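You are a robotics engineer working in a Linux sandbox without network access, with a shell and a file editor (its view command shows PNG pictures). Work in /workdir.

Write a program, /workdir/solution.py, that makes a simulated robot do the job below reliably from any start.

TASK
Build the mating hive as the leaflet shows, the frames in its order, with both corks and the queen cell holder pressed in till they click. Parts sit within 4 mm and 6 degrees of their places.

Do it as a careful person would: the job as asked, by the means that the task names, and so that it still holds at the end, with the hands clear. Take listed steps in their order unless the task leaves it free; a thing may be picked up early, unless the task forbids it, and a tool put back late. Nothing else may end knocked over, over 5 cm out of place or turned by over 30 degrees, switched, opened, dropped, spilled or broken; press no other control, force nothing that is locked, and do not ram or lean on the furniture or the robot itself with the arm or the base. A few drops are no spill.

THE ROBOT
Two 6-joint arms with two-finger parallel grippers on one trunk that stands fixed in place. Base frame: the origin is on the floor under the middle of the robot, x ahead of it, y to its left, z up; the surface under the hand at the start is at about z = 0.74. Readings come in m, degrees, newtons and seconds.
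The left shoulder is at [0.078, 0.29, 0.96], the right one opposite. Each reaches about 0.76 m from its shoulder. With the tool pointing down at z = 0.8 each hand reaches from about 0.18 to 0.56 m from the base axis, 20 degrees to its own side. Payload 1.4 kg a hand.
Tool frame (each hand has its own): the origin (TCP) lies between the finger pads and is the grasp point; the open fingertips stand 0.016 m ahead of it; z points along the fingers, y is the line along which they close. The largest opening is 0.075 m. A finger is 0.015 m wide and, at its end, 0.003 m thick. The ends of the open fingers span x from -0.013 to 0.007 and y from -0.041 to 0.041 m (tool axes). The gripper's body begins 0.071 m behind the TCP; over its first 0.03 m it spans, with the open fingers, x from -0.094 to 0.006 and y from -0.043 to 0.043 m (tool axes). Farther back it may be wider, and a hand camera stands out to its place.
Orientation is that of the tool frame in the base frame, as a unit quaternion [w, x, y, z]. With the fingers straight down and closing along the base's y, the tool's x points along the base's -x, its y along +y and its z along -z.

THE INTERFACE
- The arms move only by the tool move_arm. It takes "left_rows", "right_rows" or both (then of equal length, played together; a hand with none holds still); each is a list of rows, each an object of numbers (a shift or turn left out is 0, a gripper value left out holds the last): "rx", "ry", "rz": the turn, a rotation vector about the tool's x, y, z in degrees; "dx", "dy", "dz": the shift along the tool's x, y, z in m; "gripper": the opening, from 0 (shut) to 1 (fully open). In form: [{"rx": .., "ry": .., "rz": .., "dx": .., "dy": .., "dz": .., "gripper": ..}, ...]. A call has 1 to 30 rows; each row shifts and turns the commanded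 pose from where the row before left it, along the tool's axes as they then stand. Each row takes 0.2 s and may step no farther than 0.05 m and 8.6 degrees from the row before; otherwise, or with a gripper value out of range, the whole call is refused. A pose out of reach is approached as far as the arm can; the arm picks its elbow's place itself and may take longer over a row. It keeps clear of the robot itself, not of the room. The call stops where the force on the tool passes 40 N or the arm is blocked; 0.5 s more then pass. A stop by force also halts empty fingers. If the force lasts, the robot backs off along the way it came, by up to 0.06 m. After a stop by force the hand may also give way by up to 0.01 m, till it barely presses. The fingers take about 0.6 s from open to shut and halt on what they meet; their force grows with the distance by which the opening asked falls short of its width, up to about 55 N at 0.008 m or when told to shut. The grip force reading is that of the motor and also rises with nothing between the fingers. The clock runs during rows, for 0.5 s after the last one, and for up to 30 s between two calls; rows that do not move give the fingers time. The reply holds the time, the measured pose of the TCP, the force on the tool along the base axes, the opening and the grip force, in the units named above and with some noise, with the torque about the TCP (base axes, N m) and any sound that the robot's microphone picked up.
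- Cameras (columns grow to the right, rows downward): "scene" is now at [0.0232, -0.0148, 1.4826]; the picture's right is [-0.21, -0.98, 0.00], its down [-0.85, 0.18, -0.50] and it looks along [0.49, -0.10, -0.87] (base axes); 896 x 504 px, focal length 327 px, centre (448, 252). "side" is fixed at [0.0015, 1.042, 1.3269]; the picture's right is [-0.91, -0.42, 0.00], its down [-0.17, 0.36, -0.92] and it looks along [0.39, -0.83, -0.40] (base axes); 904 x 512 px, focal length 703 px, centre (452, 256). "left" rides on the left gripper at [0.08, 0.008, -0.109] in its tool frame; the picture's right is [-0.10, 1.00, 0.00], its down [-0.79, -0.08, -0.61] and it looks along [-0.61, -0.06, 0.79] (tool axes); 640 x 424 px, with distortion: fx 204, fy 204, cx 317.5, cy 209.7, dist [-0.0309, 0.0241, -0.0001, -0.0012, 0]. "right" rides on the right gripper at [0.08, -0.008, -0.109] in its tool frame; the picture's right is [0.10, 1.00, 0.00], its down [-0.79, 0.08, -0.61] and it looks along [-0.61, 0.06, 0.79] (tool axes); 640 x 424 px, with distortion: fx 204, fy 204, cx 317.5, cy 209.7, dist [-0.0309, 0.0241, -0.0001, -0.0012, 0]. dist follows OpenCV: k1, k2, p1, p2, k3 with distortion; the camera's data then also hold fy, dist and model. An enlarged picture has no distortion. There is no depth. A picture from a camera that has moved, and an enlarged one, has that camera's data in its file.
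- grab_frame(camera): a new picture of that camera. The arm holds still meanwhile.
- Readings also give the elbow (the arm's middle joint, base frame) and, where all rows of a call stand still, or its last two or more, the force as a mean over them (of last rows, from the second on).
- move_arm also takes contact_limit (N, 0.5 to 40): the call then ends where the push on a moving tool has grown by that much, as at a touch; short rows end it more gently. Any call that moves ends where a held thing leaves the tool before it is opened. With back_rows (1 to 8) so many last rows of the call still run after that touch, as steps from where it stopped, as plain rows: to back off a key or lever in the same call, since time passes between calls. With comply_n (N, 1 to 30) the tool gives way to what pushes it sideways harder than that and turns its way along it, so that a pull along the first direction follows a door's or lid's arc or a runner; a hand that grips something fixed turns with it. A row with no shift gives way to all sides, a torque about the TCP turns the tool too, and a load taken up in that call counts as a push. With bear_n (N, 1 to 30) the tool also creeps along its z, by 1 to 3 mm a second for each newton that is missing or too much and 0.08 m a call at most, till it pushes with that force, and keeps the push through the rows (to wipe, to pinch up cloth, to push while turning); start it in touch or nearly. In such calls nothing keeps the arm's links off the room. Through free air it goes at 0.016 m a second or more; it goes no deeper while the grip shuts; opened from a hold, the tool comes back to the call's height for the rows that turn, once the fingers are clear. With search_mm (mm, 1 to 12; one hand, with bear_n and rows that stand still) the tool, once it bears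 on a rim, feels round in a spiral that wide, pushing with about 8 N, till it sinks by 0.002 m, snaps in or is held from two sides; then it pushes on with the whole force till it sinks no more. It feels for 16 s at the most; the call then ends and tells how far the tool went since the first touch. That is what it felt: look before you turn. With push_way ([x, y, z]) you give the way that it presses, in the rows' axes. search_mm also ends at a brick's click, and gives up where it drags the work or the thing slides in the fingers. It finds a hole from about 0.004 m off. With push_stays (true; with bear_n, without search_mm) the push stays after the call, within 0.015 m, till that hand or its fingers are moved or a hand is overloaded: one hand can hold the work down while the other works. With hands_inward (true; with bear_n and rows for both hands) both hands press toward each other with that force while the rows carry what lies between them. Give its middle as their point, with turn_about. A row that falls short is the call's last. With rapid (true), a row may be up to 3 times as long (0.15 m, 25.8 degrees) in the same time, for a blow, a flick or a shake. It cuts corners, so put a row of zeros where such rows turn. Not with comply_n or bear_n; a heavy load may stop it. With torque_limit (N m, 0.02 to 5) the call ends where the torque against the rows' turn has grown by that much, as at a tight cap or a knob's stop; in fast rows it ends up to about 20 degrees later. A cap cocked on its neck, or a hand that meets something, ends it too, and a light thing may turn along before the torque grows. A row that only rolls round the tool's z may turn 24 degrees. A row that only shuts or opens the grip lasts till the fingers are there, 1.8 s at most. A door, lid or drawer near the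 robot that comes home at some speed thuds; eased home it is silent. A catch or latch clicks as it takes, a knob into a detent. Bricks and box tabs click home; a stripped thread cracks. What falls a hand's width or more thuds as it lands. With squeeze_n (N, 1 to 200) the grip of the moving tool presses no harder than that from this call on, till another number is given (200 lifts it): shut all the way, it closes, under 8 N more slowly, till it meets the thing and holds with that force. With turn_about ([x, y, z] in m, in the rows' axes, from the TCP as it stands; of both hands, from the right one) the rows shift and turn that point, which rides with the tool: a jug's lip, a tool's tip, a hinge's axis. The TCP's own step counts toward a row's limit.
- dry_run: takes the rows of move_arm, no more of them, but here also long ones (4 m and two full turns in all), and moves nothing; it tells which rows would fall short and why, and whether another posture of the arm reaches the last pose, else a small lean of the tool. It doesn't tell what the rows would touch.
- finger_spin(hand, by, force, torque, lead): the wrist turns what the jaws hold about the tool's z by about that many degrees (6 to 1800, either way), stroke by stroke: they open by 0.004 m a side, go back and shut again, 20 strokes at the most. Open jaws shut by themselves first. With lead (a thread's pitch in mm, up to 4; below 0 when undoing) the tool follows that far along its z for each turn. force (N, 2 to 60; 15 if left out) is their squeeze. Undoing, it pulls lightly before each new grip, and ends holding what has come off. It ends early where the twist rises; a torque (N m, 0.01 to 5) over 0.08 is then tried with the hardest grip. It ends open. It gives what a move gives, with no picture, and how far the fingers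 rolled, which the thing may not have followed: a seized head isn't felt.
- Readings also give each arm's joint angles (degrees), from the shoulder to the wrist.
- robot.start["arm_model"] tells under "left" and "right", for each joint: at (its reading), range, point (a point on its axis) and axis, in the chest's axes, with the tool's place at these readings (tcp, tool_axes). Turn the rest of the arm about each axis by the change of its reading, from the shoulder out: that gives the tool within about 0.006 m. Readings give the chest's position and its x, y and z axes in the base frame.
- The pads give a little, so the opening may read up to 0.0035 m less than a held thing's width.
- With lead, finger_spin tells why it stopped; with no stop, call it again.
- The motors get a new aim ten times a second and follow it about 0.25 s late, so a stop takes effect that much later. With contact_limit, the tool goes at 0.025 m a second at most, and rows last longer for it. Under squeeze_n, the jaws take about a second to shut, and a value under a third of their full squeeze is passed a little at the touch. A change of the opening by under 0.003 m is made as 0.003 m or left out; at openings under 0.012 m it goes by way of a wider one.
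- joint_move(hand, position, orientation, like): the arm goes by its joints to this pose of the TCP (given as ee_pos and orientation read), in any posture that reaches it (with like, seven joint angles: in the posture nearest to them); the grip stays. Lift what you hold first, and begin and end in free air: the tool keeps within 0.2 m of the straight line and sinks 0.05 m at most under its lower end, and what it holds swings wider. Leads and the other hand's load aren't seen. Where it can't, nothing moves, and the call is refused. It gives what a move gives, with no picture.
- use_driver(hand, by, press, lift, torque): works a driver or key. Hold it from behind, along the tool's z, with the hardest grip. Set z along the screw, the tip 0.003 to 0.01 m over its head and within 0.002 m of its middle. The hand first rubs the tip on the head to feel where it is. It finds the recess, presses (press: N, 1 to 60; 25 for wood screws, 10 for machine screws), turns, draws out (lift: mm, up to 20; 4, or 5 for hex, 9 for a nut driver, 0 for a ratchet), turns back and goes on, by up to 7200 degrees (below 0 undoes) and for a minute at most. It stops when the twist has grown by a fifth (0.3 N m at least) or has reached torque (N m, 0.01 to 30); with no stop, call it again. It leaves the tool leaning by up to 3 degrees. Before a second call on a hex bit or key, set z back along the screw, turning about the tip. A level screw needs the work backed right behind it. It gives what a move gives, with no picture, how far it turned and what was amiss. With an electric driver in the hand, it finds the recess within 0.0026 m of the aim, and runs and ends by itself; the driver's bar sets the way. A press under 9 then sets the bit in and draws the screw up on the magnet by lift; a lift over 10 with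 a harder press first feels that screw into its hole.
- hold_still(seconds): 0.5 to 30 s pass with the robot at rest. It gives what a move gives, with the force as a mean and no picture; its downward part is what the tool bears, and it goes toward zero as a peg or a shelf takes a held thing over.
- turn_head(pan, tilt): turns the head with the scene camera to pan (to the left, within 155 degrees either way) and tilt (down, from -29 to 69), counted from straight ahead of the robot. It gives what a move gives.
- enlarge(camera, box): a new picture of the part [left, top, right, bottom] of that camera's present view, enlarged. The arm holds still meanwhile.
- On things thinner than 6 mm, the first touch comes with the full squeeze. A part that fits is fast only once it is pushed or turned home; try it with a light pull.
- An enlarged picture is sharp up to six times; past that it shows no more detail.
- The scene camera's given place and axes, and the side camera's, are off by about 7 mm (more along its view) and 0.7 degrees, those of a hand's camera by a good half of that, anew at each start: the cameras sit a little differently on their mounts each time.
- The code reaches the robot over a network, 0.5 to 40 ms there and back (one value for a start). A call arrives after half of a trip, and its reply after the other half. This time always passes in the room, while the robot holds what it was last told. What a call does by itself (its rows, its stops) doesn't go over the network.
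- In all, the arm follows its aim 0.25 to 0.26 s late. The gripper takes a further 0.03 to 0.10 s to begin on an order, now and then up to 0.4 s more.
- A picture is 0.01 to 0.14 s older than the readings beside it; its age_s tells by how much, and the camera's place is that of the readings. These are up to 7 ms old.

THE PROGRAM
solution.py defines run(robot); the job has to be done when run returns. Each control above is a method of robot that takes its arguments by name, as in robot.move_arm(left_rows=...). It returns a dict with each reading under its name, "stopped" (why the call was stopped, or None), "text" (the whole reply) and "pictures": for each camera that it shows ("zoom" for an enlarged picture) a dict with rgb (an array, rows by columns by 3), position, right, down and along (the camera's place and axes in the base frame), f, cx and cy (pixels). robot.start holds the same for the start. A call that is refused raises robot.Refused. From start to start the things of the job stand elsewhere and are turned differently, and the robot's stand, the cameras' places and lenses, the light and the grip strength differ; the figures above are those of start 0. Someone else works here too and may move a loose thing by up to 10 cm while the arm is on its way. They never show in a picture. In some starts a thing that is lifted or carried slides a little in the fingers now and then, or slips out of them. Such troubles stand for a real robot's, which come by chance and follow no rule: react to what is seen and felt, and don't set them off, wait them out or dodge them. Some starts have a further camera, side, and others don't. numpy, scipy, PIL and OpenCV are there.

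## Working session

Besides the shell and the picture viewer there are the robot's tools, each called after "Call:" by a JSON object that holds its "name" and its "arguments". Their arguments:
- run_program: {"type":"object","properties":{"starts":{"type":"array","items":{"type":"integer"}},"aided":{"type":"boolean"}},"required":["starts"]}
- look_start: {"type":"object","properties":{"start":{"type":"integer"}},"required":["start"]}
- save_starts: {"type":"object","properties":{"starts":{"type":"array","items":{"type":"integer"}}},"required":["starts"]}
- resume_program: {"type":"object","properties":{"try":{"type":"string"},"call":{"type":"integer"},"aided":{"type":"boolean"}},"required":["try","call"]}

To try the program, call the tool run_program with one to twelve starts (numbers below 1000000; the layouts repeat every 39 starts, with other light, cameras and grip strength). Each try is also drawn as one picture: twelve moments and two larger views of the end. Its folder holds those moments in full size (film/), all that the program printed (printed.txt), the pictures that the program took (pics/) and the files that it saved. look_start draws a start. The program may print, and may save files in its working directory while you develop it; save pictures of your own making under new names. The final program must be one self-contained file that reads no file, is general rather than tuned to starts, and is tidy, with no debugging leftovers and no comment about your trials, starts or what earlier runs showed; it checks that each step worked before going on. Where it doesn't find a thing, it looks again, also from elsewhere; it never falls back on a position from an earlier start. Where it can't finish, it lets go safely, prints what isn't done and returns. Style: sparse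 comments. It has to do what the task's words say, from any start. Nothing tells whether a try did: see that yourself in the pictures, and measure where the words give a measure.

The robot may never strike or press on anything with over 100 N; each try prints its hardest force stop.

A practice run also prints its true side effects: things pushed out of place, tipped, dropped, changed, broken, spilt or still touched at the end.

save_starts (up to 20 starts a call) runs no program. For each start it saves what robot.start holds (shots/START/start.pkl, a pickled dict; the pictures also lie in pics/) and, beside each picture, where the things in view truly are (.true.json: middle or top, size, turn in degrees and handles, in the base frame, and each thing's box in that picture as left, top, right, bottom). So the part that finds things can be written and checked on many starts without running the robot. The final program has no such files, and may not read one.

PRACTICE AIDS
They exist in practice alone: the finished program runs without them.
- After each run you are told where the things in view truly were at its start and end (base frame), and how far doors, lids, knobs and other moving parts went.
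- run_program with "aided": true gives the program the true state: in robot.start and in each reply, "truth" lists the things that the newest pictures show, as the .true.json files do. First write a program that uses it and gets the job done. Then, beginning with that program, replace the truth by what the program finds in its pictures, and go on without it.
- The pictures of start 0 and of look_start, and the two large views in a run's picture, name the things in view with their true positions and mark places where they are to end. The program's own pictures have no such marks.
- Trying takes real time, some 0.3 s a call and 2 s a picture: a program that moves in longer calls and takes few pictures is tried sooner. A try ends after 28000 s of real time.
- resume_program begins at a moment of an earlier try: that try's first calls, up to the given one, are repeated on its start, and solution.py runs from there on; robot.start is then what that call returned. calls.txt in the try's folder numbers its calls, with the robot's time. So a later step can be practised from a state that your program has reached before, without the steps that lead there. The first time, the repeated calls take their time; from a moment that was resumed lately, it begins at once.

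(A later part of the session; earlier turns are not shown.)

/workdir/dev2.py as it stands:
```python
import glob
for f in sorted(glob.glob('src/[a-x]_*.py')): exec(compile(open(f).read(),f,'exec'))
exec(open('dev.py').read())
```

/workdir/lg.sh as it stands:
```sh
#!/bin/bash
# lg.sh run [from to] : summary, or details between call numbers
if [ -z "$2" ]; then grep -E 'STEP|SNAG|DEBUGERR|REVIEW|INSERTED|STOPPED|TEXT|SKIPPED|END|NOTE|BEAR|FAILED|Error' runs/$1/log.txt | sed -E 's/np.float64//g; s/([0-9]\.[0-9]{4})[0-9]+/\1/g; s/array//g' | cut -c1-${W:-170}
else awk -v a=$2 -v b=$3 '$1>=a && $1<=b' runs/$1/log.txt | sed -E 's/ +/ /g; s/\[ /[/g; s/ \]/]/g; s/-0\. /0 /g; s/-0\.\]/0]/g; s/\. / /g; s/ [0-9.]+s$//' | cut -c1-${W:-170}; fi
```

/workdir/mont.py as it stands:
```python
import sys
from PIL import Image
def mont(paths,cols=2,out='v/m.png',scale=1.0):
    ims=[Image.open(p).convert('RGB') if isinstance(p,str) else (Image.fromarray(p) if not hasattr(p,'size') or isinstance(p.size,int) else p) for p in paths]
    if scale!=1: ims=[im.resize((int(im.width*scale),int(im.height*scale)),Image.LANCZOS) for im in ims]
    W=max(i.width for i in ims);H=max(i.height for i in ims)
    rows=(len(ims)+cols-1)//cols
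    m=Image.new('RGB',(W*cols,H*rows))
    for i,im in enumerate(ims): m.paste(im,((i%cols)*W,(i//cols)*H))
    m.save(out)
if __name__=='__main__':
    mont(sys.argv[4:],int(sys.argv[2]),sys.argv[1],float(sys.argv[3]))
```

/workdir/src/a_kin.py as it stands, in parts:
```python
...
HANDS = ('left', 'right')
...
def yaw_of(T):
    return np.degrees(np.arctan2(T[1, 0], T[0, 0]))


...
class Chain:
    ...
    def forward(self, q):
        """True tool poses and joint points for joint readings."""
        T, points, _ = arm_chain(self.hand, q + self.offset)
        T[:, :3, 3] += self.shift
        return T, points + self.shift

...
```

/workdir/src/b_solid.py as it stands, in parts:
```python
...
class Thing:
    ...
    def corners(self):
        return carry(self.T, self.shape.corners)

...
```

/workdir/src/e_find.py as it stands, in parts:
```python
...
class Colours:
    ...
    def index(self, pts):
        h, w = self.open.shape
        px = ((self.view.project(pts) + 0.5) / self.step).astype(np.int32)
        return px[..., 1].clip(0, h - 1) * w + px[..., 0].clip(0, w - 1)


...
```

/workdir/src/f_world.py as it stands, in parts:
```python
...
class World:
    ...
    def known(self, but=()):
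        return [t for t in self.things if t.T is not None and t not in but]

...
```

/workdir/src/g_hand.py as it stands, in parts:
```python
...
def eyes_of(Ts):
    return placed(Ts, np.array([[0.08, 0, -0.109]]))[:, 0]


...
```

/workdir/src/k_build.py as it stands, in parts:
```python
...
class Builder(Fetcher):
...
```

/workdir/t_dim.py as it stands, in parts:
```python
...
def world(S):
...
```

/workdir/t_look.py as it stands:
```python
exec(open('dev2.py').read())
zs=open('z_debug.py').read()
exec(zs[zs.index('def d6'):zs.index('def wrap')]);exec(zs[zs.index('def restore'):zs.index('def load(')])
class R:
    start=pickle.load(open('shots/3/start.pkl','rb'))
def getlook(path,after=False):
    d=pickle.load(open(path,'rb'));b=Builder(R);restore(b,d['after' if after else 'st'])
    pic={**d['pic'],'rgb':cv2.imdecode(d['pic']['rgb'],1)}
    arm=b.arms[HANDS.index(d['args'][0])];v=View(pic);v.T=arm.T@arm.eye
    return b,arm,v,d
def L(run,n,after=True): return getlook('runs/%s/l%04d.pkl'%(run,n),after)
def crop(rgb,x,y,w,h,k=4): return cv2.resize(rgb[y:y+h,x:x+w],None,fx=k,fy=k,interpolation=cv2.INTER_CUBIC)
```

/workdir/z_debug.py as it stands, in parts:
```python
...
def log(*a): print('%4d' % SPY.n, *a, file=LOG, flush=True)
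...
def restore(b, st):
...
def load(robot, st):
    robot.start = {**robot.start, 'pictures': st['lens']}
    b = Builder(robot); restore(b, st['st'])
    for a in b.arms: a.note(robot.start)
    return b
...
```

```bash
cd /workdir; W=220 ./lg.sh 015_start14 160 182; echo; W=220 ./lg.sh 015_start14 405 435
```

```text
 161 go r [43 52 48 70 76 -69.] qerr [0.3 0.5 -1.8 1.1 0.2 0.4]
 162 look r f490 arm[0.5 -4.8 -1.7 -0.8 -0.4 -0.3] m0.72 | vent wall 0.62/321 [0 0 0 -0.2 0.1 0]
 163 go r [44 53 52 65 75 -69.] qerr [0 0.2 -0.4 0.3 -0.1 -0.4]
 164 look r f517 arm[-0.2 0.6 0 0 0 0.1] m0.70 | vent wall 0.57/286 [-0.2 -0.2 0 0 0 -0.1]
 165 glide r err [-0.7 0.3 2.6 0.4 0.2 0.2] F [2.3 1.6 -0.2]
 166 look r f517 arm[1.7 -1.6 0.4 -0.2 -0.2 -0.2] m0.62 | vent wall 0.51/266 [0 0.1 0 0 -0.1 -0.1]
 167 glide r err [-0.9 0.2 1.4 0.1 0 0.2] F [2 1.8 0.5]
 168 look r f517 arm[0.2 0 0 0.1 0 0] m0.61 | vent wall 0.51/269 [0.2 -0.1 0.1 -0.1 -0.1 0.1]
 169 grip r [12 7 0 0.] ->9.2
 170 glide r err [0.1 0.4 1 0.1 0.1 0.] F [-1.2 -2.8 -2.]
 171 look r f517 arm[-0.7 -0.1 -0.9 -0.1 0.1 0.1] m0.71 | held 0.57/328 [0 0.1 0.5 -0.3 0.1 0.]
 172 STOPPED stopped in row 19 (right hand): the force on the tool passed its limit at 40 N (the readings are from after the stop); the commanded pose is now the measured one
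 172 SNAG stopped in row 19 (right hand): the force on the tool passed its limit at 40 N (the readings are from after the stop); the commanded pose is now the measured one ['insert', 'reach', 'go', 'follow', 'play']
 172 RECOVER
 173 look r f514 arm[-6.6 -3.3 -2.4 0 -0.9 0.4] m0.76 | hive 0.00/0 [0 0 0 0 0 0.] | held 0.73/350 [0.1 0 -0.4 0.1 0 0]
 173 PLAN vent wall right place 1.6 [-1 0 78.1] y z [-0.3 0 -1.] S [477.7 -80.4 764.1]
 174 STOPPED stopped in row 16 (right hand): the force on the tool passed its limit at 40 N (the readings are from after the stop); the commanded pose is now the measured one
 174 SNAG stopped in row 16 (right hand): the force on the tool passed its limit at 40 N (the readings are from after the stop); the commanded pose is now the measured one ['insert', 'reach', 'go', 'follow', 'play']
 174 RECOVER
 175 look r f514 arm[-3.5 -1.1 -2.2 0.3 -0.2 0.] m0.83 | hive 0.91/250 [4 1.6 0.3 0 0 0.1] | held 0.68/329 [0 0 0.1 0 0 0]
 175 PLAN vent wall right set down 6.8 [-1 0 78.1] y z [-0.3 0 -1.] S [347.7 -64.3 740.]
 175 NOTE set_down right 
 176 STOPPED stopped in row 19 (right hand): the force on the tool passed its limit at 40 N (the readings are from after the stop); the commanded pose is now the measured one
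 176 SNAG stopped in row 19 (right hand): the force on the tool passed its limit at 40 N (the readings are from after the stop); the commanded pose is now the measured one ['set_down', 'reach', 'go', 'follow', 'play']
 176 RECOVER
 177 glide r err [-8.7 -7.2 -13.7 -2.3 2.8 0.2] F [2.9 1.2 1.3]
 178 look r f514 arm[5.4 -2.5 0.2 -0.5 -0.1 -0.1] m0.65 | hive 0.73/157 [-3 -0.2 0 0 0 -0.2] | held 0.40/349 [-4.4 0.2 -1.3 0.7 -6.3 0] BAD rack 0.06/175
 178 PLAN vent wall right place 0.3 [-1 0 78.1] y z [-0.3 0 -1.] S [478.9 -79 764.4]
 179 go r [32 41 46 69 101 33.] qerr [0 2.3 0.5 2.6 -0.3 -0.7]
 180 look r f443 arm[1.2 2.3 0 0.4 0.2 0.3] m0.78 | hive 0.52/94 [-0.5 -0.1 0 0 0 0.] | held 0.68/402 [1.2 0.3 -2.3 -0.1 -12.8 -0.2]
 180 SNAG the vent wall has slid in the fingers ['step', 'advance', 'insert', 'see', 'see_load']
 180 RECOVER
 181 look r f368 arm[0 0.1 0 0 0 0] m0.78 | hive 0.69/95 [0.1 0.1 -0.1 0 0 0.] | held 0.64/400 [0.8 -0.1 -0.2 -0.1 -0.9 0.1]
 181 PLAN vent wall right place 0.2 [-6.1 -0.5 84.4] y z [-0.6 0 -0.8] S [478.3 -79.1 764.3]
 182 go r [34 25 76 44 110 33.] qerr [0.2 0.3 -0.3 0.6 0.3 0.]

 405 glide l err [0.3 -1.1 0 -0.2 0 0.1] F [-0.2 0.8 -0.1]
 406 glide l err [-0.8 -1.1 4.6 -0.5 0.1 0.2] F [-1.3 2.9 10.3]
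 407 glide l err [0 -0.7 1.2 -0.3 0 0.2] F [3.5 -0.5 5.8]
 408 grip l [22 29.] ->28.7
 409 glide l err [-0.4 -0.5 -2.8 -0.1 -0.2 0] F [0.2 -0.5 -0.8]
 410 look l f513 arm[-0.2 -0.5 -0.7 0 0.1 0] m0.75 | feeder 0.75/247 [-0.7 -2.5 0.3 -0.7 0.1 0.3]
 410 PLAN feeder right place 1.1 [1 0 70.1] y z [0.3 0 -1.] S [477.1 -107.5 776.]
 412 go l [-110 0 65 85 90 0.] qerr [-1.1 -1.1 2.2 -1.3 -0.5 -0.4]
 413 grip r [29.] ->28.8
 416 STOPPED stopped in row 8 (right hand): the force on the tool passed its limit at 40 N (the readings are from after the stop); the commanded pose is now the measured one
 416 SNAG stopped in row 8 (right hand): the force on the tool passed its limit at 40 N (the readings are from after the stop); the commanded pose is now the measured one ['sight', 'reach', 'go', 'follow', 'play']
 416 RECOVER
 417 grip r [29.] ->28.8
 418 STOPPED stopped in row 4 (right hand): the force on the tool passed its limit at 40 N (the readings are from after the stop); the commanded pose is now the measured one
 418 SNAG stopped in row 4 (right hand): the force on the tool passed its limit at 40 N (the readings are from after the stop); the commanded pose is now the measured one ['recover', 'withdraw', 'back_off', 'glide', 'pla
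 418 RECOVER
 419 grip r [29.] ->28.8
 420 STOPPED stopped in row 3 (right hand): the force on the tool passed its limit at 40 N (the readings are from after the stop); the commanded pose is now the measured one
 420 SNAG stopped in row 3 (right hand): the force on the tool passed its limit at 40 N (the readings are from after the stop); the commanded pose is now the measured one ['recover', 'withdraw', 'back_off', 'glide', 'pla
 420 RECOVER
 421 grip r [29.] ->28.8
 422 STOPPED stopped in row 4 (right hand): the force on the tool passed its limit at 40 N (the readings are from after the stop); the commanded pose is now the measured one
 422 SNAG stopped in row 4 (right hand): the force on the tool passed its limit at 40 N (the readings are from after the stop); the commanded pose is now the measured one ['recover', 'withdraw', 'back_off', 'glide', 'pla
 422 RECOVER
 423 grip r [29.] ->28.8
 424 STOPPED stopped in row 4 (right hand): the force on the tool passed its limit at 40 N (the readings are from after the stop); the commanded pose is now the measured one
 424 SNAG stopped in row 4 (right hand): the force on the tool passed its limit at 40 N (the readings are from after the stop); the commanded pose is now the measured one ['recover', 'withdraw', 'back_off', 'glide', 'pla
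 424 RECOVER
 425 grip r [29.] ->28.8
 426 STOPPED stopped in row 4 (right hand): the force on the tool passed its limit at 40 N (the readings are from after the stop); the commanded pose is now the measured one
 426 SNAG stopped in row 4 (right hand): the force on the tool passed its limit at 40 N (the readings are from after the stop); the commanded pose is now the measured one ['recover', 'withdraw', 'back_off', 'glide', 'pla
 426 RECOVER
 427 grip r [29.] ->28.8
 428 STOPPED stopped in row 7 (right hand): the force on the tool passed its limit at 40 N (the readings are from after the stop); the commanded pose is now the measured one
 428 SNAG stopped in row 7 (right hand): the force on the tool passed its limit at 40 N (the readings are from after the stop); the commanded pose is now the measured one ['recover', 'withdraw', 'back_off', 'glide', 'pla
 428 RECOVER
 429 grip r [29.] ->28.8
 430 STOPPED stopped in row 4 (right hand): the force on the tool passed its limit at 40 N (the readings are from after the stop); the commanded pose is now the measured one
 430 SNAG stopped in row 4 (right hand): the force on the tool passed its limit at 40 N (the readings are from after the stop); the commanded pose is now the measured one ['recover', 'withdraw', 'back_off', 'glide', 'pla
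 430 SNAG stopped in row 4 (right hand): the force on the tool passed its limit at 40 N (the readings are from after the stop); the commanded pose is now the measured one ['_run_module_as_main', '_run_code', '<module>', 
 430 SKIPPED feeder stopped in row 4 (right hand): the force on the tool passed its limit at 40 N (the readings are from after the stop); the commanded pose is now the measured one
 430 STEP 7 honey frame real 1419s clock 979
 430 PLAN honey frame right place 1.4 [-1 0 81.4] y z [0.3 0 -1.] S [476.8 -135.5 776.]
 431 grip r [24.] ->23.8
 432 go r [56 27 91 48 102 56.] qerr [-0.1 0.1 0.7 -0.9 0 -0.4]
 433 look r f517 arm[2.3 -3.6 -1.6 -0.7 0.3 0] m0.77 | honey frame 0.81/233 [0.3 0.1 0.1 0.2 0 0.3]
 434 go r [56 27 92 45 102 56.] qerr [-0.1 0 -0.7 0.1 0 0.2]
 435 look r f514 arm[-0.3 -0.1 0.2 0 -0.1 0.1] m0.75 | honey frame 0.84/226 [0.1 -0.2 0.1 -0.1 0 0]
```

```bash
cd /workdir; cat src/g_hand.py
```

```text
# ---------------------------------------------------------------- the gripper and the room that it moves in

def blade(rings, s):
    """A finger, from rings of (z, x of its back, thickness)."""
    return Shape([Solid([(x, s * (y + 0.25), z) for z, back, thick in pair for x in (back, 6) for y in (0, thick)], 'black')
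                  for pair in zip(rings, rings[1:])])


FINGER_FACE = {s: blade(((15.6, -5.7, 2.45), (0, -19.6, 5.3), (-11.5, -26.1, 7.4), (-30, -38.7, 15.2), (-50, -60, 23.5)), s) for s in BOTH}
FINGER = {s: blade(((16, -6, 2.6), (-11.5, -33, 7.6), (-28, -51, 15), (-48, -93, 24), (-71, -95, 28)), s) for s in BOTH}
PALM = Shape([block((-95, 7), 90, (-101, -68), 'black'), peg(-44, 0, ((60, -166), (60, -101)), 'black')])
LENS = Shape([block((-15, 60), 24, (-136, -118), 'black'), block((60, 96), 44, (-142, -104), 'black')])


def gripper(T, width, fingers=FINGER):
    return [Thing('finger', fingers[s], T @ pose(Y * s * width / 2)) for s in BOTH] + [Thing('palm', PALM, T)]


def dots(shape, least, growth):
    """Points on a shape's surface, the farther from the origin the sparser, and their spacing."""
    rng = np.random.default_rng(0)
    pts = [shape.corners, shape.pts]
    for s in shape.hard:
        inner = np.sum(s.corners[rng.integers(len(s.corners), size=(3000, 3))] * rng.dirichlet(np.ones(3), 3000)[..., None], 1)
        pts.append(inner[s.depth(inner) > -1e-4])
    pts = np.vstack(pts)
    pace = least * MM + growth * np.linalg.norm(pts, axis=1)
    free, keep = np.ones(len(pts), bool), []
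    while free.any():
        keep.append(free.argmax())
        free &= np.linalg.norm(pts - pts[keep[-1]], axis=1) > pace[keep[-1]]
    return pts[keep], pace[keep]


class Hull:
    """Points on the gripper, which follow its opening."""

    def __init__(self, least, growth):
        finger, rest = dots(FINGER[1], least, growth), dots(Shape(PALM.hard + LENS.hard), least, growth)
        self.pts = np.vstack([finger[0], finger[0] * (1, -1, 1), rest[0]])
        self.size = np.concatenate([finger[1], finger[1], rest[1]])
        self.side = np.repeat([0.5, -0.5, 0], [len(finger[0]), len(finger[0]), len(rest[0])])

    def at(self, T, width):
        T = np.asarray(T)
        local = self.pts + (np.broadcast_to(width, len(T))[:, None] * self.side)[..., None] * Y
        return local @ T[:, :3, :3].transpose(0, 2, 1) + T[:, None, :3, 3]


FINE, COARSE = Hull(4, 0.14), Hull(7, 0.26)


def placed(Ts, pts):
    return pts @ Ts[:, :3, :3].transpose(0, 2, 1) + Ts[:, None, :3, 3]


def eyes_of(Ts):
    return placed(Ts, np.array([[0.08, 0, -0.109]]))[:, 0]


def limbs(p):
    """Middles of balls of 5 cm radius round the arm's links, from the foot to the wrist."""
    steps = [(1, 2, s) for s in np.linspace(0, 1, 6)] + [(2, 3, s) for s in np.linspace(0.2, 1, 5)] + [(3, 4, 0.9)]
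    return np.stack([p[:, 0] - 0.05 * Z] + [p[:, a] * (1 - s) + p[:, b] * s for a, b, s in steps], 1)


def balls(chain, q, width, load=np.zeros((0, 3))):
    """The whole arm and its load as balls: middles (n by k by 3) and radii."""
    T, points = chain.forward(q)
    return np.hstack([limbs(points), COARSE.at(T, width), placed(T, load)]), np.r_[np.full(13, 0.05), 0.45 * COARSE.size, np.full(len(load), 0.004)]


def apart(a, ra, b, rb):
    """The least gap between two sets of balls, for each of n cases."""
    a, b = a.astype(np.float32), b.astype(np.float32)
    square = np.sum(a * a, -1)[..., None] + np.sum(b * b, -1)[..., None, :] - 2 * a @ np.swapaxes(b, -1, -2)
    return (np.sqrt(np.maximum(square, 0)) - np.add.outer(ra, rb).astype(np.float32)).min((-1, -2))


MAST = np.array([(-0.01, 0, z) for z in np.arange(0.85, 1.5, 0.05)]), np.full(13, 0.05)


class Room:
    """The robot's platform, and the height of what stands on the table, also grown by some margins, in a grid of millimetres."""

    LOW, CELLS = np.array([0.1, -0.95]), np.array([850, 1550])
    MARGINS = (1, 4, 10, 22, 46)
    GRADES = ((0, 1), (1, 2), (2, 2), (3, 3))

    def __init__(self, things, platform=at(-500)):
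        self.platform = platform
        height = np.full(self.CELLS, 0, np.uint16)
        for thing in things:
            for solid in thing.shape.hard:
                corners = carry(thing.T, solid.corners)
                (a, b), (c, d) = self.cell(corners.min(0)), self.cell(corners.max(0)) + 1
                n = solid.planes[:, :3] @ thing.T[:3, :3].T
                x, y = (np.arange(a, c) * MM + self.LOW[0])[:, None], np.arange(b, d) * MM + self.LOW[1]
                top, bottom = np.full((c - a, d - b), corners[:, 2].max()), np.full((c - a, d - b), -1.0)
                for (nx, ny, nz), e in zip(n, solid.planes[:, 3] - n @ thing.T[:3, 3]):
                    z = -(nx * x + ny * y + e) / (nz if abs(nz) > 1e-6 else 1e-6)
                    top, bottom = (np.minimum(top, z), bottom) if nz > -1e-6 else (top, np.maximum(bottom, z))
                height[a:c, b:d] = np.maximum(height[a:c, b:d], np.where(top >= bottom, (top - TABLE_Z).clip(0) * 1e4, 0))
        self.height = height
        self.maps = np.array([cv2.dilate(height, np.ones((2 * round(0.85 * r) + 1,) * 2)) + 10 * r for r in self.MARGINS])

    def cell(self, p):
        return ((p[..., :2] - self.LOW) / MM + 0.5).astype(np.int32).clip(0, self.CELLS - 1)

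    def ahead(self, pts):
        """How far points are in front of the platform."""
        front = self.platform[:3, 0]
        return pts @ front - (self.platform[:3, 3] @ front + PLATFORM.high[0])

    def over(self, pts, margin):
        """Whether all points of each set are clear, by the margin with that index."""
        c, z = self.cell(pts), pts[..., 2]
        beside = np.maximum(self.ahead(pts), np.maximum(z - PLATFORM.high[2], PLATFORM.low[2] - z)) > np.take(self.MARGINS, margin) * MM
        return np.all(beside & ((z - TABLE_Z) * 1e4 > self.maps[margin, c[..., 0], c[..., 1]]), -1)

    def bare(self, pts):
        c = self.cell(pts)
        return np.all((self.maps[2, c[..., 0], c[..., 1]] == 10 * self.MARGINS[2]) & (self.ahead(pts) > 0.03), -1)

    def shows(self, eyes, spots):
        """Whether the lines of sight from eyes to spots are free."""
        way = eyes - spots
        way = way * np.minimum(1, 0.16 / way[..., 2:].clip(MM))
        return self.over((spots + 3 * MM * Z)[..., None, :] + way[..., None, :] * np.linspace(0.07, 1, 24)[:, None], 0)

    def settled(self, thing, eye):
        """The thing's lowest pose along the line of sight that is free of the table and of low things."""
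        shifts = np.outer(np.arange(-15, 16) * MM, unit(eye - thing.centre))
        pts = carry(thing.T, thing.shape.pts) + shifts[:, None]
        ground = np.min([self.height[tuple(self.cell(pts + d).T)].T for d in 2 * MM * np.array([X, -X, Y, -Y])], 0) * 1e-4
        free = np.all(pts[..., 2] > TABLE_Z - 0.4 * MM + np.where(ground < 0.035, ground, 0), 1)
        return shifted(thing.T, shifts[free.argmax()]) if free.any() else thing.T

    def clear(self, chain, q, width, grade, load=None):
        """Whether the arm, and points that it carries, are clear of the things and the robot at joint angles q."""
        width, grade = np.broadcast_to(width, len(q)), np.broadcast_to(grade, len(q))
        if len(q) > 500:
            return np.concatenate([self.clear(chain, *[a[k:k + 500] for a in (q, width, grade)], load) for k in range(0, len(q), 500)])
        T, points = chain.forward(q)
        arm, grades = limbs(points), np.array(self.GRADES)[grade]
        good = self.over(FINE.at(T, width), grades[:, (FINE.pts[:, 2] < -0.008).astype(int)]) & self.over(arm[:, 5:], 4)
        if load is not None:
            good &= self.over(placed(T, load), grades[:, :1])
        i = np.flatnonzero(good)
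        hull = COARSE.at(T[i], width[i])
        if load is not None:
            hull = np.hstack([hull, placed(T[i], load)])
        size = np.full(hull.shape[1], 0.012)
        good[i] = ((apart(hull, size, arm[i, :8], np.full(8, 0.05)) > 0) & (apart(hull, size, *MAST) > 0.01)
                   & (apart(arm[i, 4:], np.full(9, 0.05), *MAST) > 0))
        return good
```

```bash
cd /workdir; cat t_map.py; ls runs/015_start14/film runs/015_start14/pics | head -30; ls runs/015_start14 | grep -v -E '^(l|o|ck)' | head -30
```

```text
exec(open('t_plan.py').read().split("if __name__")[0])
def plan_view(w,f,extra=()):
    k=1000;im=np.full((750,1400,3),255,np.uint8)
    P=lambda p:np.c_[(0.55-p[:,1])*k,(0.82-p[:,0])*k].astype(np.int32)
    cv2.polylines(im,[P(w.table)],True,(200,200,0),1)
    for t in [w.platform]+sorted(w.known(),key=lambda t:t.centre[2])+list(extra):
        for s in sorted(t.shape.solids,key=lambda s:carry(t.T,s.corners)[:,2].max()):
            c=carry(t.T,s.corners);h=cv2.convexHull(P(c));g=int(np.clip(230-(c[:,2].max()-.74)*1200,40,230))
            cv2.fillConvexPoly(im,h,(g,g,g) if t.name not in SMALL else (255,100,0));cv2.polylines(im,[h],True,(0,0,0),1)
    for h in HANDS: cv2.circle(im,tuple(P(arm_base(h)[None])[0].tolist()),30,(0,0,255),2)
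    Image.fromarray(im).save(f)
if __name__=='__main__':
  for s in map(int,sys.argv[1].split(',')):
    w=mkworld(s);plan_view(w,'v/p%d.png'%s);h=w['holder'];print(s,h.centre,h.T[:3,2],w.room().ahead(h.centre))
runs/015_start14/film:
00_0s.png
01_72s.png
02_117s.png
03_202s.png
04_319s.png
05_451s.png
06_709s.png
07_921s.png
08_1135s.png
09_1400s.png
10_1642s.png
11_1940s.png

runs/015_start14/pics:
000_left.json
000_left.png
000_right.json
000_right.png
000_scene.json
000_scene.png
000_side.json
000_side.png
011_zoom.json
011_zoom.png
012_zoom.json
012_zoom.png
013_zoom.json
013_zoom.png
014_zoom.json
calls.txt
film
film.png
pics
printed.txt
r0134.jpg
r0703.jpg
s0013.jpg
s0053.jpg
s0134.jpg
s0703.jpg
s0736.jpg
solution.py
```

View /workdir/runs/015_start14/film.png

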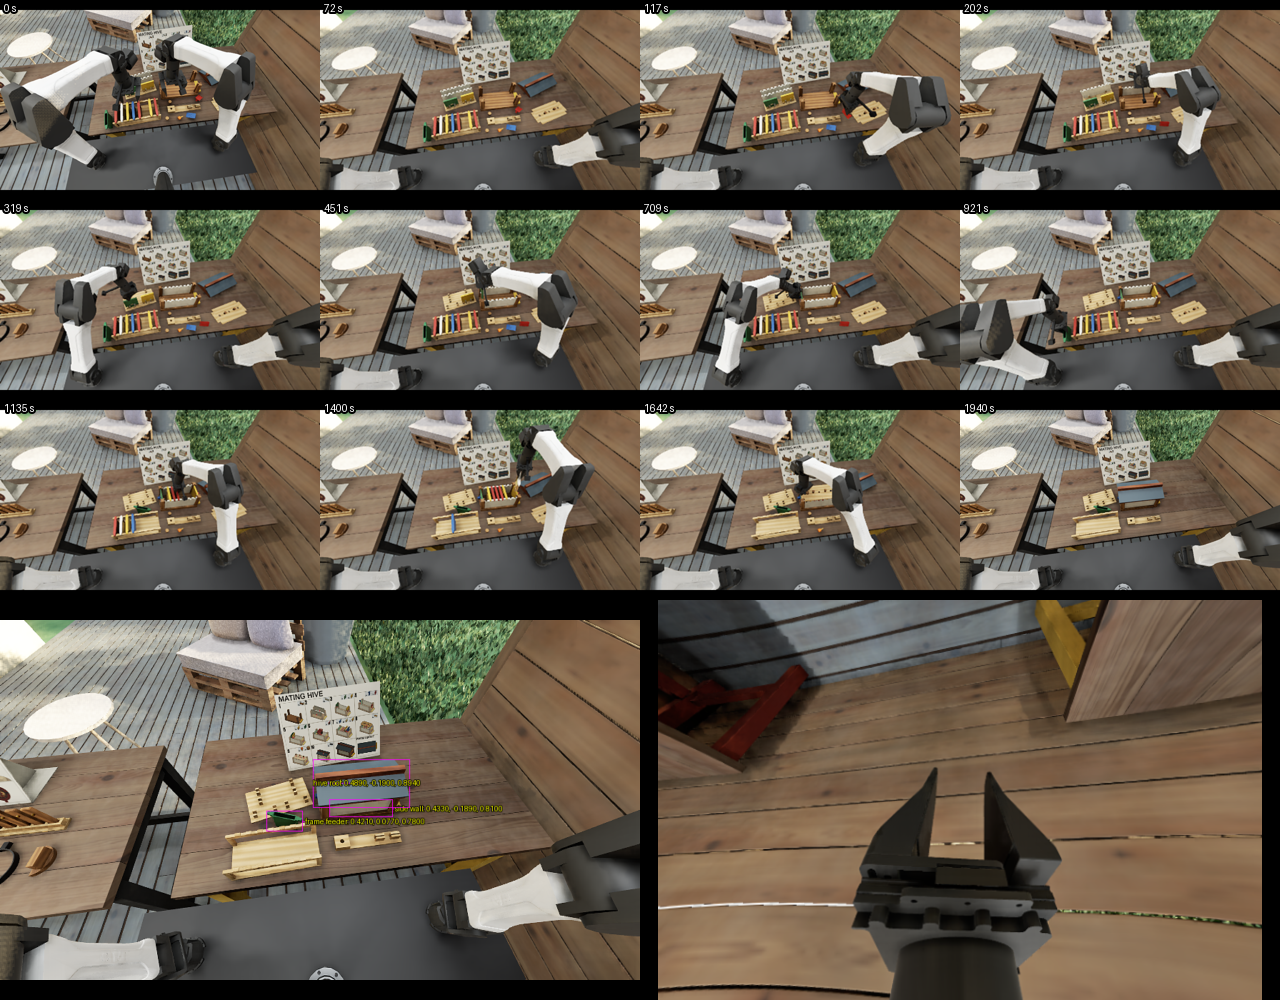

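```bash
cd /workdir; cat > t_tmp.py <<'E'
exec(open('t_look.py').read())
np.set_printoptions(precision=3,suppress=True,linewidth=200)
def show(tag,b):
    for a in b.arms:
        T,p=a.forward(a.q); print(tag,a.hand,a.q.round(0),'tcp',a.T[:3,3],'z',a.T[:3,2].round(2),'x',a.T[:3,0].round(2),'elbow',p[0,2],'pitch',p[0,3],'wrist',p[0,4],'eye',eyes_of(T)[0],'F',a.force)
for n in (171,173,175,178):
    b,arm,v,d=L('015_start14',n); show(n,b)
st=pickle.load(open('runs/015_start14/ck_07.pkl','rb'));b=Builder(R);restore(b,st['st']);show('ck7',b)
for t in b.world.known(): print(t.name,t.centre,round(yaw_of(t.T)),t.corners[:,2].max().round(3))
E
python3 t_tmp.py; W=200 ./lg.sh 015_start14 370 404 | grep -v -E 'glide|grip'
```

```text
171 left [-111.   -0.   66.   85.   90.   -1.] tcp [-0.058  0.57   1.153] z [-0.18  0.5  -0.85] x [ 0.19 -0.83 -0.52] elbow [0.043 0.303 1.223] pitch [-0.024  0.488  1.381] wrist [-0.037  0.525  1.318] eye [-0.024  0.45   1.204] F [ 0.5 -0.1 -0.5]
171 right [ 45.  53.  52.  64.  75. -68.] tcp [0.421 0.03  0.858] z [-0.11  0.24 -0.97] x [ 0.42 -0.87 -0.26] elbow [ 0.234 -0.149  1.115] pitch [0.417 0.025 1.103] wrist [0.421 0.029 1.03 ] eye [ 0.467 -0.065  0.942] F [-1.2 -2.8 -2. ]
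173 left [-111.   -0.   66.   85.   89.   -1.] tcp [-0.058  0.57   1.153] z [-0.17  0.49 -0.85] x [ 0.18 -0.83 -0.52] elbow [0.042 0.303 1.223] pitch [-0.024  0.488  1.381] wrist [-0.037  0.525  1.318] eye [-0.024  0.45   1.204] F [0.6 0.2 0.4]
173 right [ 35.  50.  27.  71.  75. -18.] tcp [ 0.477 -0.003  1.001] z [ 0.22  0.45 -0.86] x [-0.45 -0.74 -0.5 ] elbow [ 0.245 -0.188  1.119] pitch [ 0.432 -0.064  1.233] wrist [ 0.46  -0.045  1.167] eye [ 0.417 -0.111  1.055] F [4.5 3.7 0.2]
175 left [-111.   -0.   66.   85.   89.   -1.] tcp [-0.058  0.57   1.153] z [-0.17  0.49 -0.85] x [ 0.18 -0.83 -0.52] elbow [0.042 0.303 1.223] pitch [-0.024  0.488  1.381] wrist [-0.037  0.525  1.318] eye [-0.024  0.45   1.204] F [0.9 0.5 0.6]
175 right [30. 53. 28. 72. 97. 32.] tcp [ 0.509 -0.059  0.971] z [ 0.38  0.09 -0.92] x [-0.92  0.03 -0.38] elbow [ 0.261 -0.199  1.107] pitch [ 0.462 -0.088  1.209] wrist [ 0.487 -0.075  1.141] eye [ 0.394 -0.066  1.041] F [-4.7 -1.9 -0.5]
178 left [-111.   -0.   66.   85.   89.   -1.] tcp [-0.058  0.57   1.153] z [-0.17  0.49 -0.85] x [ 0.18 -0.83 -0.52] elbow [0.042 0.303 1.223] pitch [-0.024  0.488  1.381] wrist [-0.037  0.525  1.318] eye [-0.024  0.45   1.204] F [-0.1 -0.4  1. ]
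178 right [41. 21. 96. 37. 98. 30.] tcp [ 0.383 -0.05   0.902] z [ 0.35  0.11 -0.93] x [-0.91 -0.2  -0.37] elbow [ 0.155 -0.232  1.197] pitch [ 0.345 -0.075  1.142] wrist [ 0.364 -0.059  1.073] eye [ 0.272 -0.078  0.974] F [2.9 1.2 1.3]
ck7 left [-111.   -1.   67.   84.   89.   -0.] tcp [-0.065  0.566  1.151] z [-0.18  0.5  -0.85] x [ 0.19 -0.83 -0.52] elbow [0.042 0.296 1.225] pitch [-0.029  0.483  1.378] wrist [-0.043  0.52   1.315] eye [-0.03   0.445  1.202] F [0.2 0.  0. ]
ck7 right [ 30.  47.  26.  73.  86. -15.] tcp [ 0.511 -0.063  1.033] z [ 0.38  0.3  -0.87] x [-0.55 -0.68 -0.48] elbow [ 0.251 -0.205  1.134] pitch [ 0.44  -0.101  1.264] wrist [ 0.472 -0.084  1.199] eye [ 0.425 -0.151  1.09 ] F [-1.5 -0.7 -1. ]
roof [ 0.594 -0.581  0.776] -70 0.812
crown board [ 0.331 -0.564  0.754] -76 0.767
hive [ 0.476 -0.219  0.804] -91 0.868
stand [0.535 0.09  0.755] -78 0.77
side wall [ 0.533 -0.206  0.81 ] -91 0.856
side wall [ 0.419 -0.205  0.81 ] -91 0.856
entrance wall [ 0.475 -0.334  0.81 ] 0 0.857
vent wall [ 0.477 -0.077  0.81 ] 179 0.856
leaflet [ 0.768 -0.167  0.875] -85 1.008
rack [0.307 0.107 0.782] 2 0.824
dark frame [ 0.311 -0.019  0.792] 2 0.832
honey frame [0.31  0.017 0.792] 2 0.832
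dark frame [0.307 0.089 0.792] 2 0.832
dummy [0.306 0.125 0.792] 2 0.832
honey frame [0.305 0.161 0.792] 2 0.832
wax frame [0.304 0.197 0.792] 2 0.832
dark frame [0.303 0.233 0.792] 2 0.832
holder [ 0.247 -0.178  0.751] -46 0.762
tray [ 0.312 -0.217  0.756] -90 0.772
cork [ 0.251 -0.085  0.751] -103 0.762
feeder [0.411 0.062 0.78 ] 69 0.821
cork [ 0.372 -0.125  0.751] 4 0.761
vent slide [ 0.477 -0.065  0.795] 179 0.826
entrance slide [ 0.475 -0.346  0.795] 0 0.826
 373 go l [-110 0 65 85 90 0.] qerr [-0.1 -1.2 2.9 -2.1 -0.8 0.2]
 374 look r f516 arm[0.2 0 -0.5 0 0 0.] m0.78 | held 0.78/145 [-0.1 0.1 0.4 -0.1 -0.1 0.1] BAD vent slide 0.17/69
 377 go r [-22 47 68 73 62 68.] qerr [-0.1 -0.6 0.7 -0.1 0.2 -0.1]
 378 look r f513 arm[2.6 2.6 0.4 0.3 -0.5 0.1] m0.76 | entrance wall 0.89/210 [0 -0.6 0 -0.3 0.2 0.] | held 0.64/134 [0 0 0 0 0.2 0.1]
 380 look r f513 arm[0.5 1.1 0.4 0 0 0.] m0.76 | entrance wall 0.90/229 [-0.3 0.4 0.1 0.2 0.2 0.2] | held 0.67/144 [-0.6 0 1.2 0 -0.2 -0.1]
 382 look r f513 arm[0 0.1 -0.2 0.1 0 0.] m0.74 | entrance wall 0.91/255 [-0.2 0 0 -0.1 0.1 0] | held 0.59/144 [-0.2 0 0.3 0 0.1 -0.1]
 387 before confirm [-1.3 1.6 0.6 0.5 -0.3 -0.3]
 388 look r f516 arm[1 2.1 0.4 0.1 -0.1 0.1] m0.70 | entrance slide 0.61/157 [-0.1 -1.7 0.3 1 -0.6 -0.1]
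 388 INSERTED 
 388 STEP 6 feeder real 1329s clock 893
 388 PLAN feeder left set down 5.1 [0 0 70.] y z [0 0 -1.] S [411.3 64.1 740.]
 390 go r [-110 0 65 85 90 0.] qerr [0.2 0.4 -0.3 -0.1 -0.1 0.5]
 393 go l [-4 8 124 50 90 9.] qerr [0.3 -0.9 0.4 0.7 -0.5 0.2]
 394 look l f514 arm[1.4 0.4 1.9 -0.5 -0.3 0.2] m0.81 | feeder 0.83/262 [0.9 -0.1 0.1 -0.1 0 -0.2]
 395 go l [-3 9 125 47 90 9.] qerr [0.1 0.2 -0.1 -0.2 0.1 0.3]
 396 look l f501 arm[0.1 -0.3 0.2 0 0 -0.1] m0.80 | feeder 0.85/263 [-0.1 0.1 0.1 0 0 0]
 398 look l f453 arm[0 -0.1 0.5 -0.1 -0.1 0] m0.79 | feeder 0.74/253 [0.2 -0.2 0 -0.1 0 0]
 401 look l f458 arm[0.5 0.1 -0.3 -0.1 -0.1 0.1] m0.77 | held 0.73/294 [-0.1 0.1 0.7 -0.6 -0.6 -0.1]
 401 NOTE set_down left 
 403 go l [25 39 83 61 91 100.] qerr [0 0.2 -0.4 0.6 -0.1 -0.4]
 404 look l f435 arm[0.9 0.7 -0.4 -0.1 -0.5 0.1] m0.80 | held 0.75/286 [0 -0.1 0.8 0 -1.3 -0.1]
```

```bash
cd /workdir; python3 mont.py v/m.jpg 2 0.6 runs/015_start14/o0171.jpg runs/015_start14/o0173.jpg runs/015_start14/o0175.jpg runs/015_start14/o0178.jpg; cat runs/015_start14/printed.txt | head -20
```

```text
SKIPPED feeder
```

```bash
cd /workdir; cat > t_tmp.py <<'E'
import pickle,glob,numpy as np,re,os
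exec(open('t_look.py').read())
np.set_printoptions(precision=1,suppress=True,linewidth=200)
rows=[]
for run in sorted(glob.glob('runs/015_start*')):
    stops=[int(l.split()[0]) for l in open(run+'/log.txt') if 'STOPPED' in l and 'force' in l]
    fs=sorted(glob.glob(run+'/l[0-9]*.pkl'))
    ns=[int(f[-8:-4]) for f in fs]
    for f,n in zip(fs,ns):
        d=pickle.load(open(f,'rb'));st=pickle.loads(d['st']);a=st['arms'][HANDS.index(d['args'][0])]
        rows.append((a['q'][2],np.linalg.norm(a['force'])))
        if any(0<n-s<=2 for s in stops): print(run[-7:],n,a['hand'],a['q'],a['force'],a['T'][:3,3]*1e3)
    print(run[-7:],stops)
r=np.array(rows)
for a,b in zip((0,16,20,24,28,32,36,40,50,70,100),(16,20,24,28,32,36,40,50,70,100,180)):
    m=(r[:,0]>=a)&(r[:,0]<b)
    if m.any(): print(a,b,m.sum(),np.percentile(r[m,1],[50,90,100]))
E
python3 t_tmp.py; W=200 ./lg.sh 015_start9 | grep -v NOTE | tail -42
```

```text
_start0 []
_start1 [948]
start10 []
start14 173 right [ 34.6  50.   27.4  70.8  75.2 -17.9] [4.5 3.7 0.2] [ 483.7    0.7 1003.7]
start14 175 right [30.  52.8 27.8 72.2 96.6 32.3] [-4.7 -1.9 -0.5] [512.9 -57.8 973. ]
start14 178 right [41.3 21.2 95.9 37.2 98.3 29.9] [2.9 1.2 1.3] [377.4 -47.2 901.7]
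start14 [172, 174, 176, 416, 418, 420, 422, 424, 426, 428, 430]
start16 []
start18 []
_start2 []
_start3 []
_start4 []
_start5 []
_start6 []
_start9 624 right [ 5.1 43.6 58.5 52.3 90.2 -0. ] [-5.4 -0.4 -1.6] [ 590.5 -251.1  928.4]
_start9 640 right [ 5.5 38.4 66.1 44.9 91.1  0.6] [-5.1 -1.8 -1.8] [ 588.7 -250.7  929.4]
_start9 648 right [ 5.4 37.6 67.8 43.  91.6  0.3] [-5.6  0.6 -1.3] [ 590.2 -251.8  930.8]
_start9 659 right [ 5.5 37.8 69.7 40.7 91.8 -0.1] [-4.9 -1.  -1.3] [ 591.2 -252.   924.2]
_start9 667 right [ 5.7 35.7 74.5 36.1 92.6  0.1] [-2.6  0.8 -1.6] [ 590.8 -251.9  920.3]
_start9 [622, 638, 646, 657, 665, 673]
20 24 1 [6.1 6.1 6.1]
24 28 10 [6.3 7.  9.1]
28 32 12 [5.6 7.9 8.6]
32 36 17 [5.3 7.3 8.4]
36 40 39 [5.9 7.8 9.9]
40 50 241 [ 5.   7.8 10.2]
50 70 685 [ 3.5  6.5 34.2]
70 100 1243 [ 2.6  5.  26.6]
100 180 1025 [ 2.   3.5 28.1]
  58 STEP 0 side wall real 281s clock 143
  89 INSERTED 
  89 STEP 1 side wall real 405s clock 219
 144 INSERTED 
 144 STEP 2 vent wall real 562s clock 338
 201 INSERTED 
 201 STEP 3 entrance wall real 720s clock 459
 254 INSERTED 
 254 STEP 4 vent slide real 881s clock 585
 301 INSERTED 
 301 STEP 5 entrance slide real 1038s clock 685
 367 INSERTED 
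 367 STEP 6 feeder real 1247s clock 859
 400 INSERTED 
 400 STEP 7 honey frame real 1361s clock 933
 427 INSERTED 
 427 STEP 8 dark frame real 1440s clock 989
 449 INSERTED 
 449 STEP 9 dark frame real 1511s clock 1037
 474 INSERTED 
 474 STEP 10 dark frame real 1586s clock 1088
 526 INSERTED 
 526 STEP 11 honey frame real 1748s clock 1209
 577 INSERTED 
 577 STEP 12 wax frame real 1910s clock 1333
 622 STOPPED stopped in row 5 (right hand): the force on the tool passed its limit at 42 N (the readings are from after the stop); the commanded pose is now the measured one
 622 SNAG stopped in row 5 (right hand): the force on the tool passed its limit at 42 N (the readings are from after the stop); the commanded pose is now the measured one ['step', 'advance', 'insert',
 630 SNAG the wax frame has slid in the fingers ['step', 'advance', 'insert', 'see', 'see_load']
 638 STOPPED stopped in row 7 (right hand): the force on the tool passed its limit at 41 N (the readings are from after the stop); the commanded pose is now the measured one
 638 SNAG stopped in row 7 (right hand): the force on the tool passed its limit at 41 N (the readings are from after the stop); the commanded pose is now the measured one ['step', 'advance', 'insert',
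 646 STOPPED stopped in row 7 (right hand): the force on the tool passed its limit at 44 N (the readings are from after the stop); the commanded pose is now the measured one
 646 SNAG stopped in row 7 (right hand): the force on the tool passed its limit at 44 N (the readings are from after the stop); the commanded pose is now the measured one ['step', 'advance', 'insert',
 650 SNAG the wax frame has slid in the fingers ['step', 'advance', 'insert', 'see', 'see_load']
 657 STOPPED stopped in row 6 (right hand): the force on the tool passed its limit at 45 N (the readings are from after the stop); the commanded pose is now the measured one
 657 SNAG stopped in row 6 (right hand): the force on the tool passed its limit at 45 N (the readings are from after the stop); the commanded pose is now the measured one ['step', 'advance', 'insert',
 665 STOPPED stopped in row 6 (right hand): the force on the tool passed its limit at 44 N (the readings are from after the stop); the commanded pose is now the measured one
 665 SNAG stopped in row 6 (right hand): the force on the tool passed its limit at 44 N (the readings are from after the stop); the commanded pose is now the measured one ['step', 'advance', 'insert',
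 673 STOPPED stopped in row 7 (right hand): the force on the tool passed its limit at 42 N (the readings are from after the stop); the commanded pose is now the measured one
 673 SNAG stopped in row 7 (right hand): the force on the tool passed its limit at 42 N (the readings are from after the stop); the commanded pose is now the measured one ['step', 'advance', 'insert',
 673 SNAG stopped in row 7 (right hand): the force on the tool passed its limit at 42 N (the readings are from after the stop); the commanded pose is now the measured one ['_run_module_as_main', '_run
 673 FAILED Traceback (most recent call last):
 684 END real 2444s [('hive', ([ 567.6, -197. ,  805.6])), ('roof', ([ 710.2, -560.1,  776.9]))]
```

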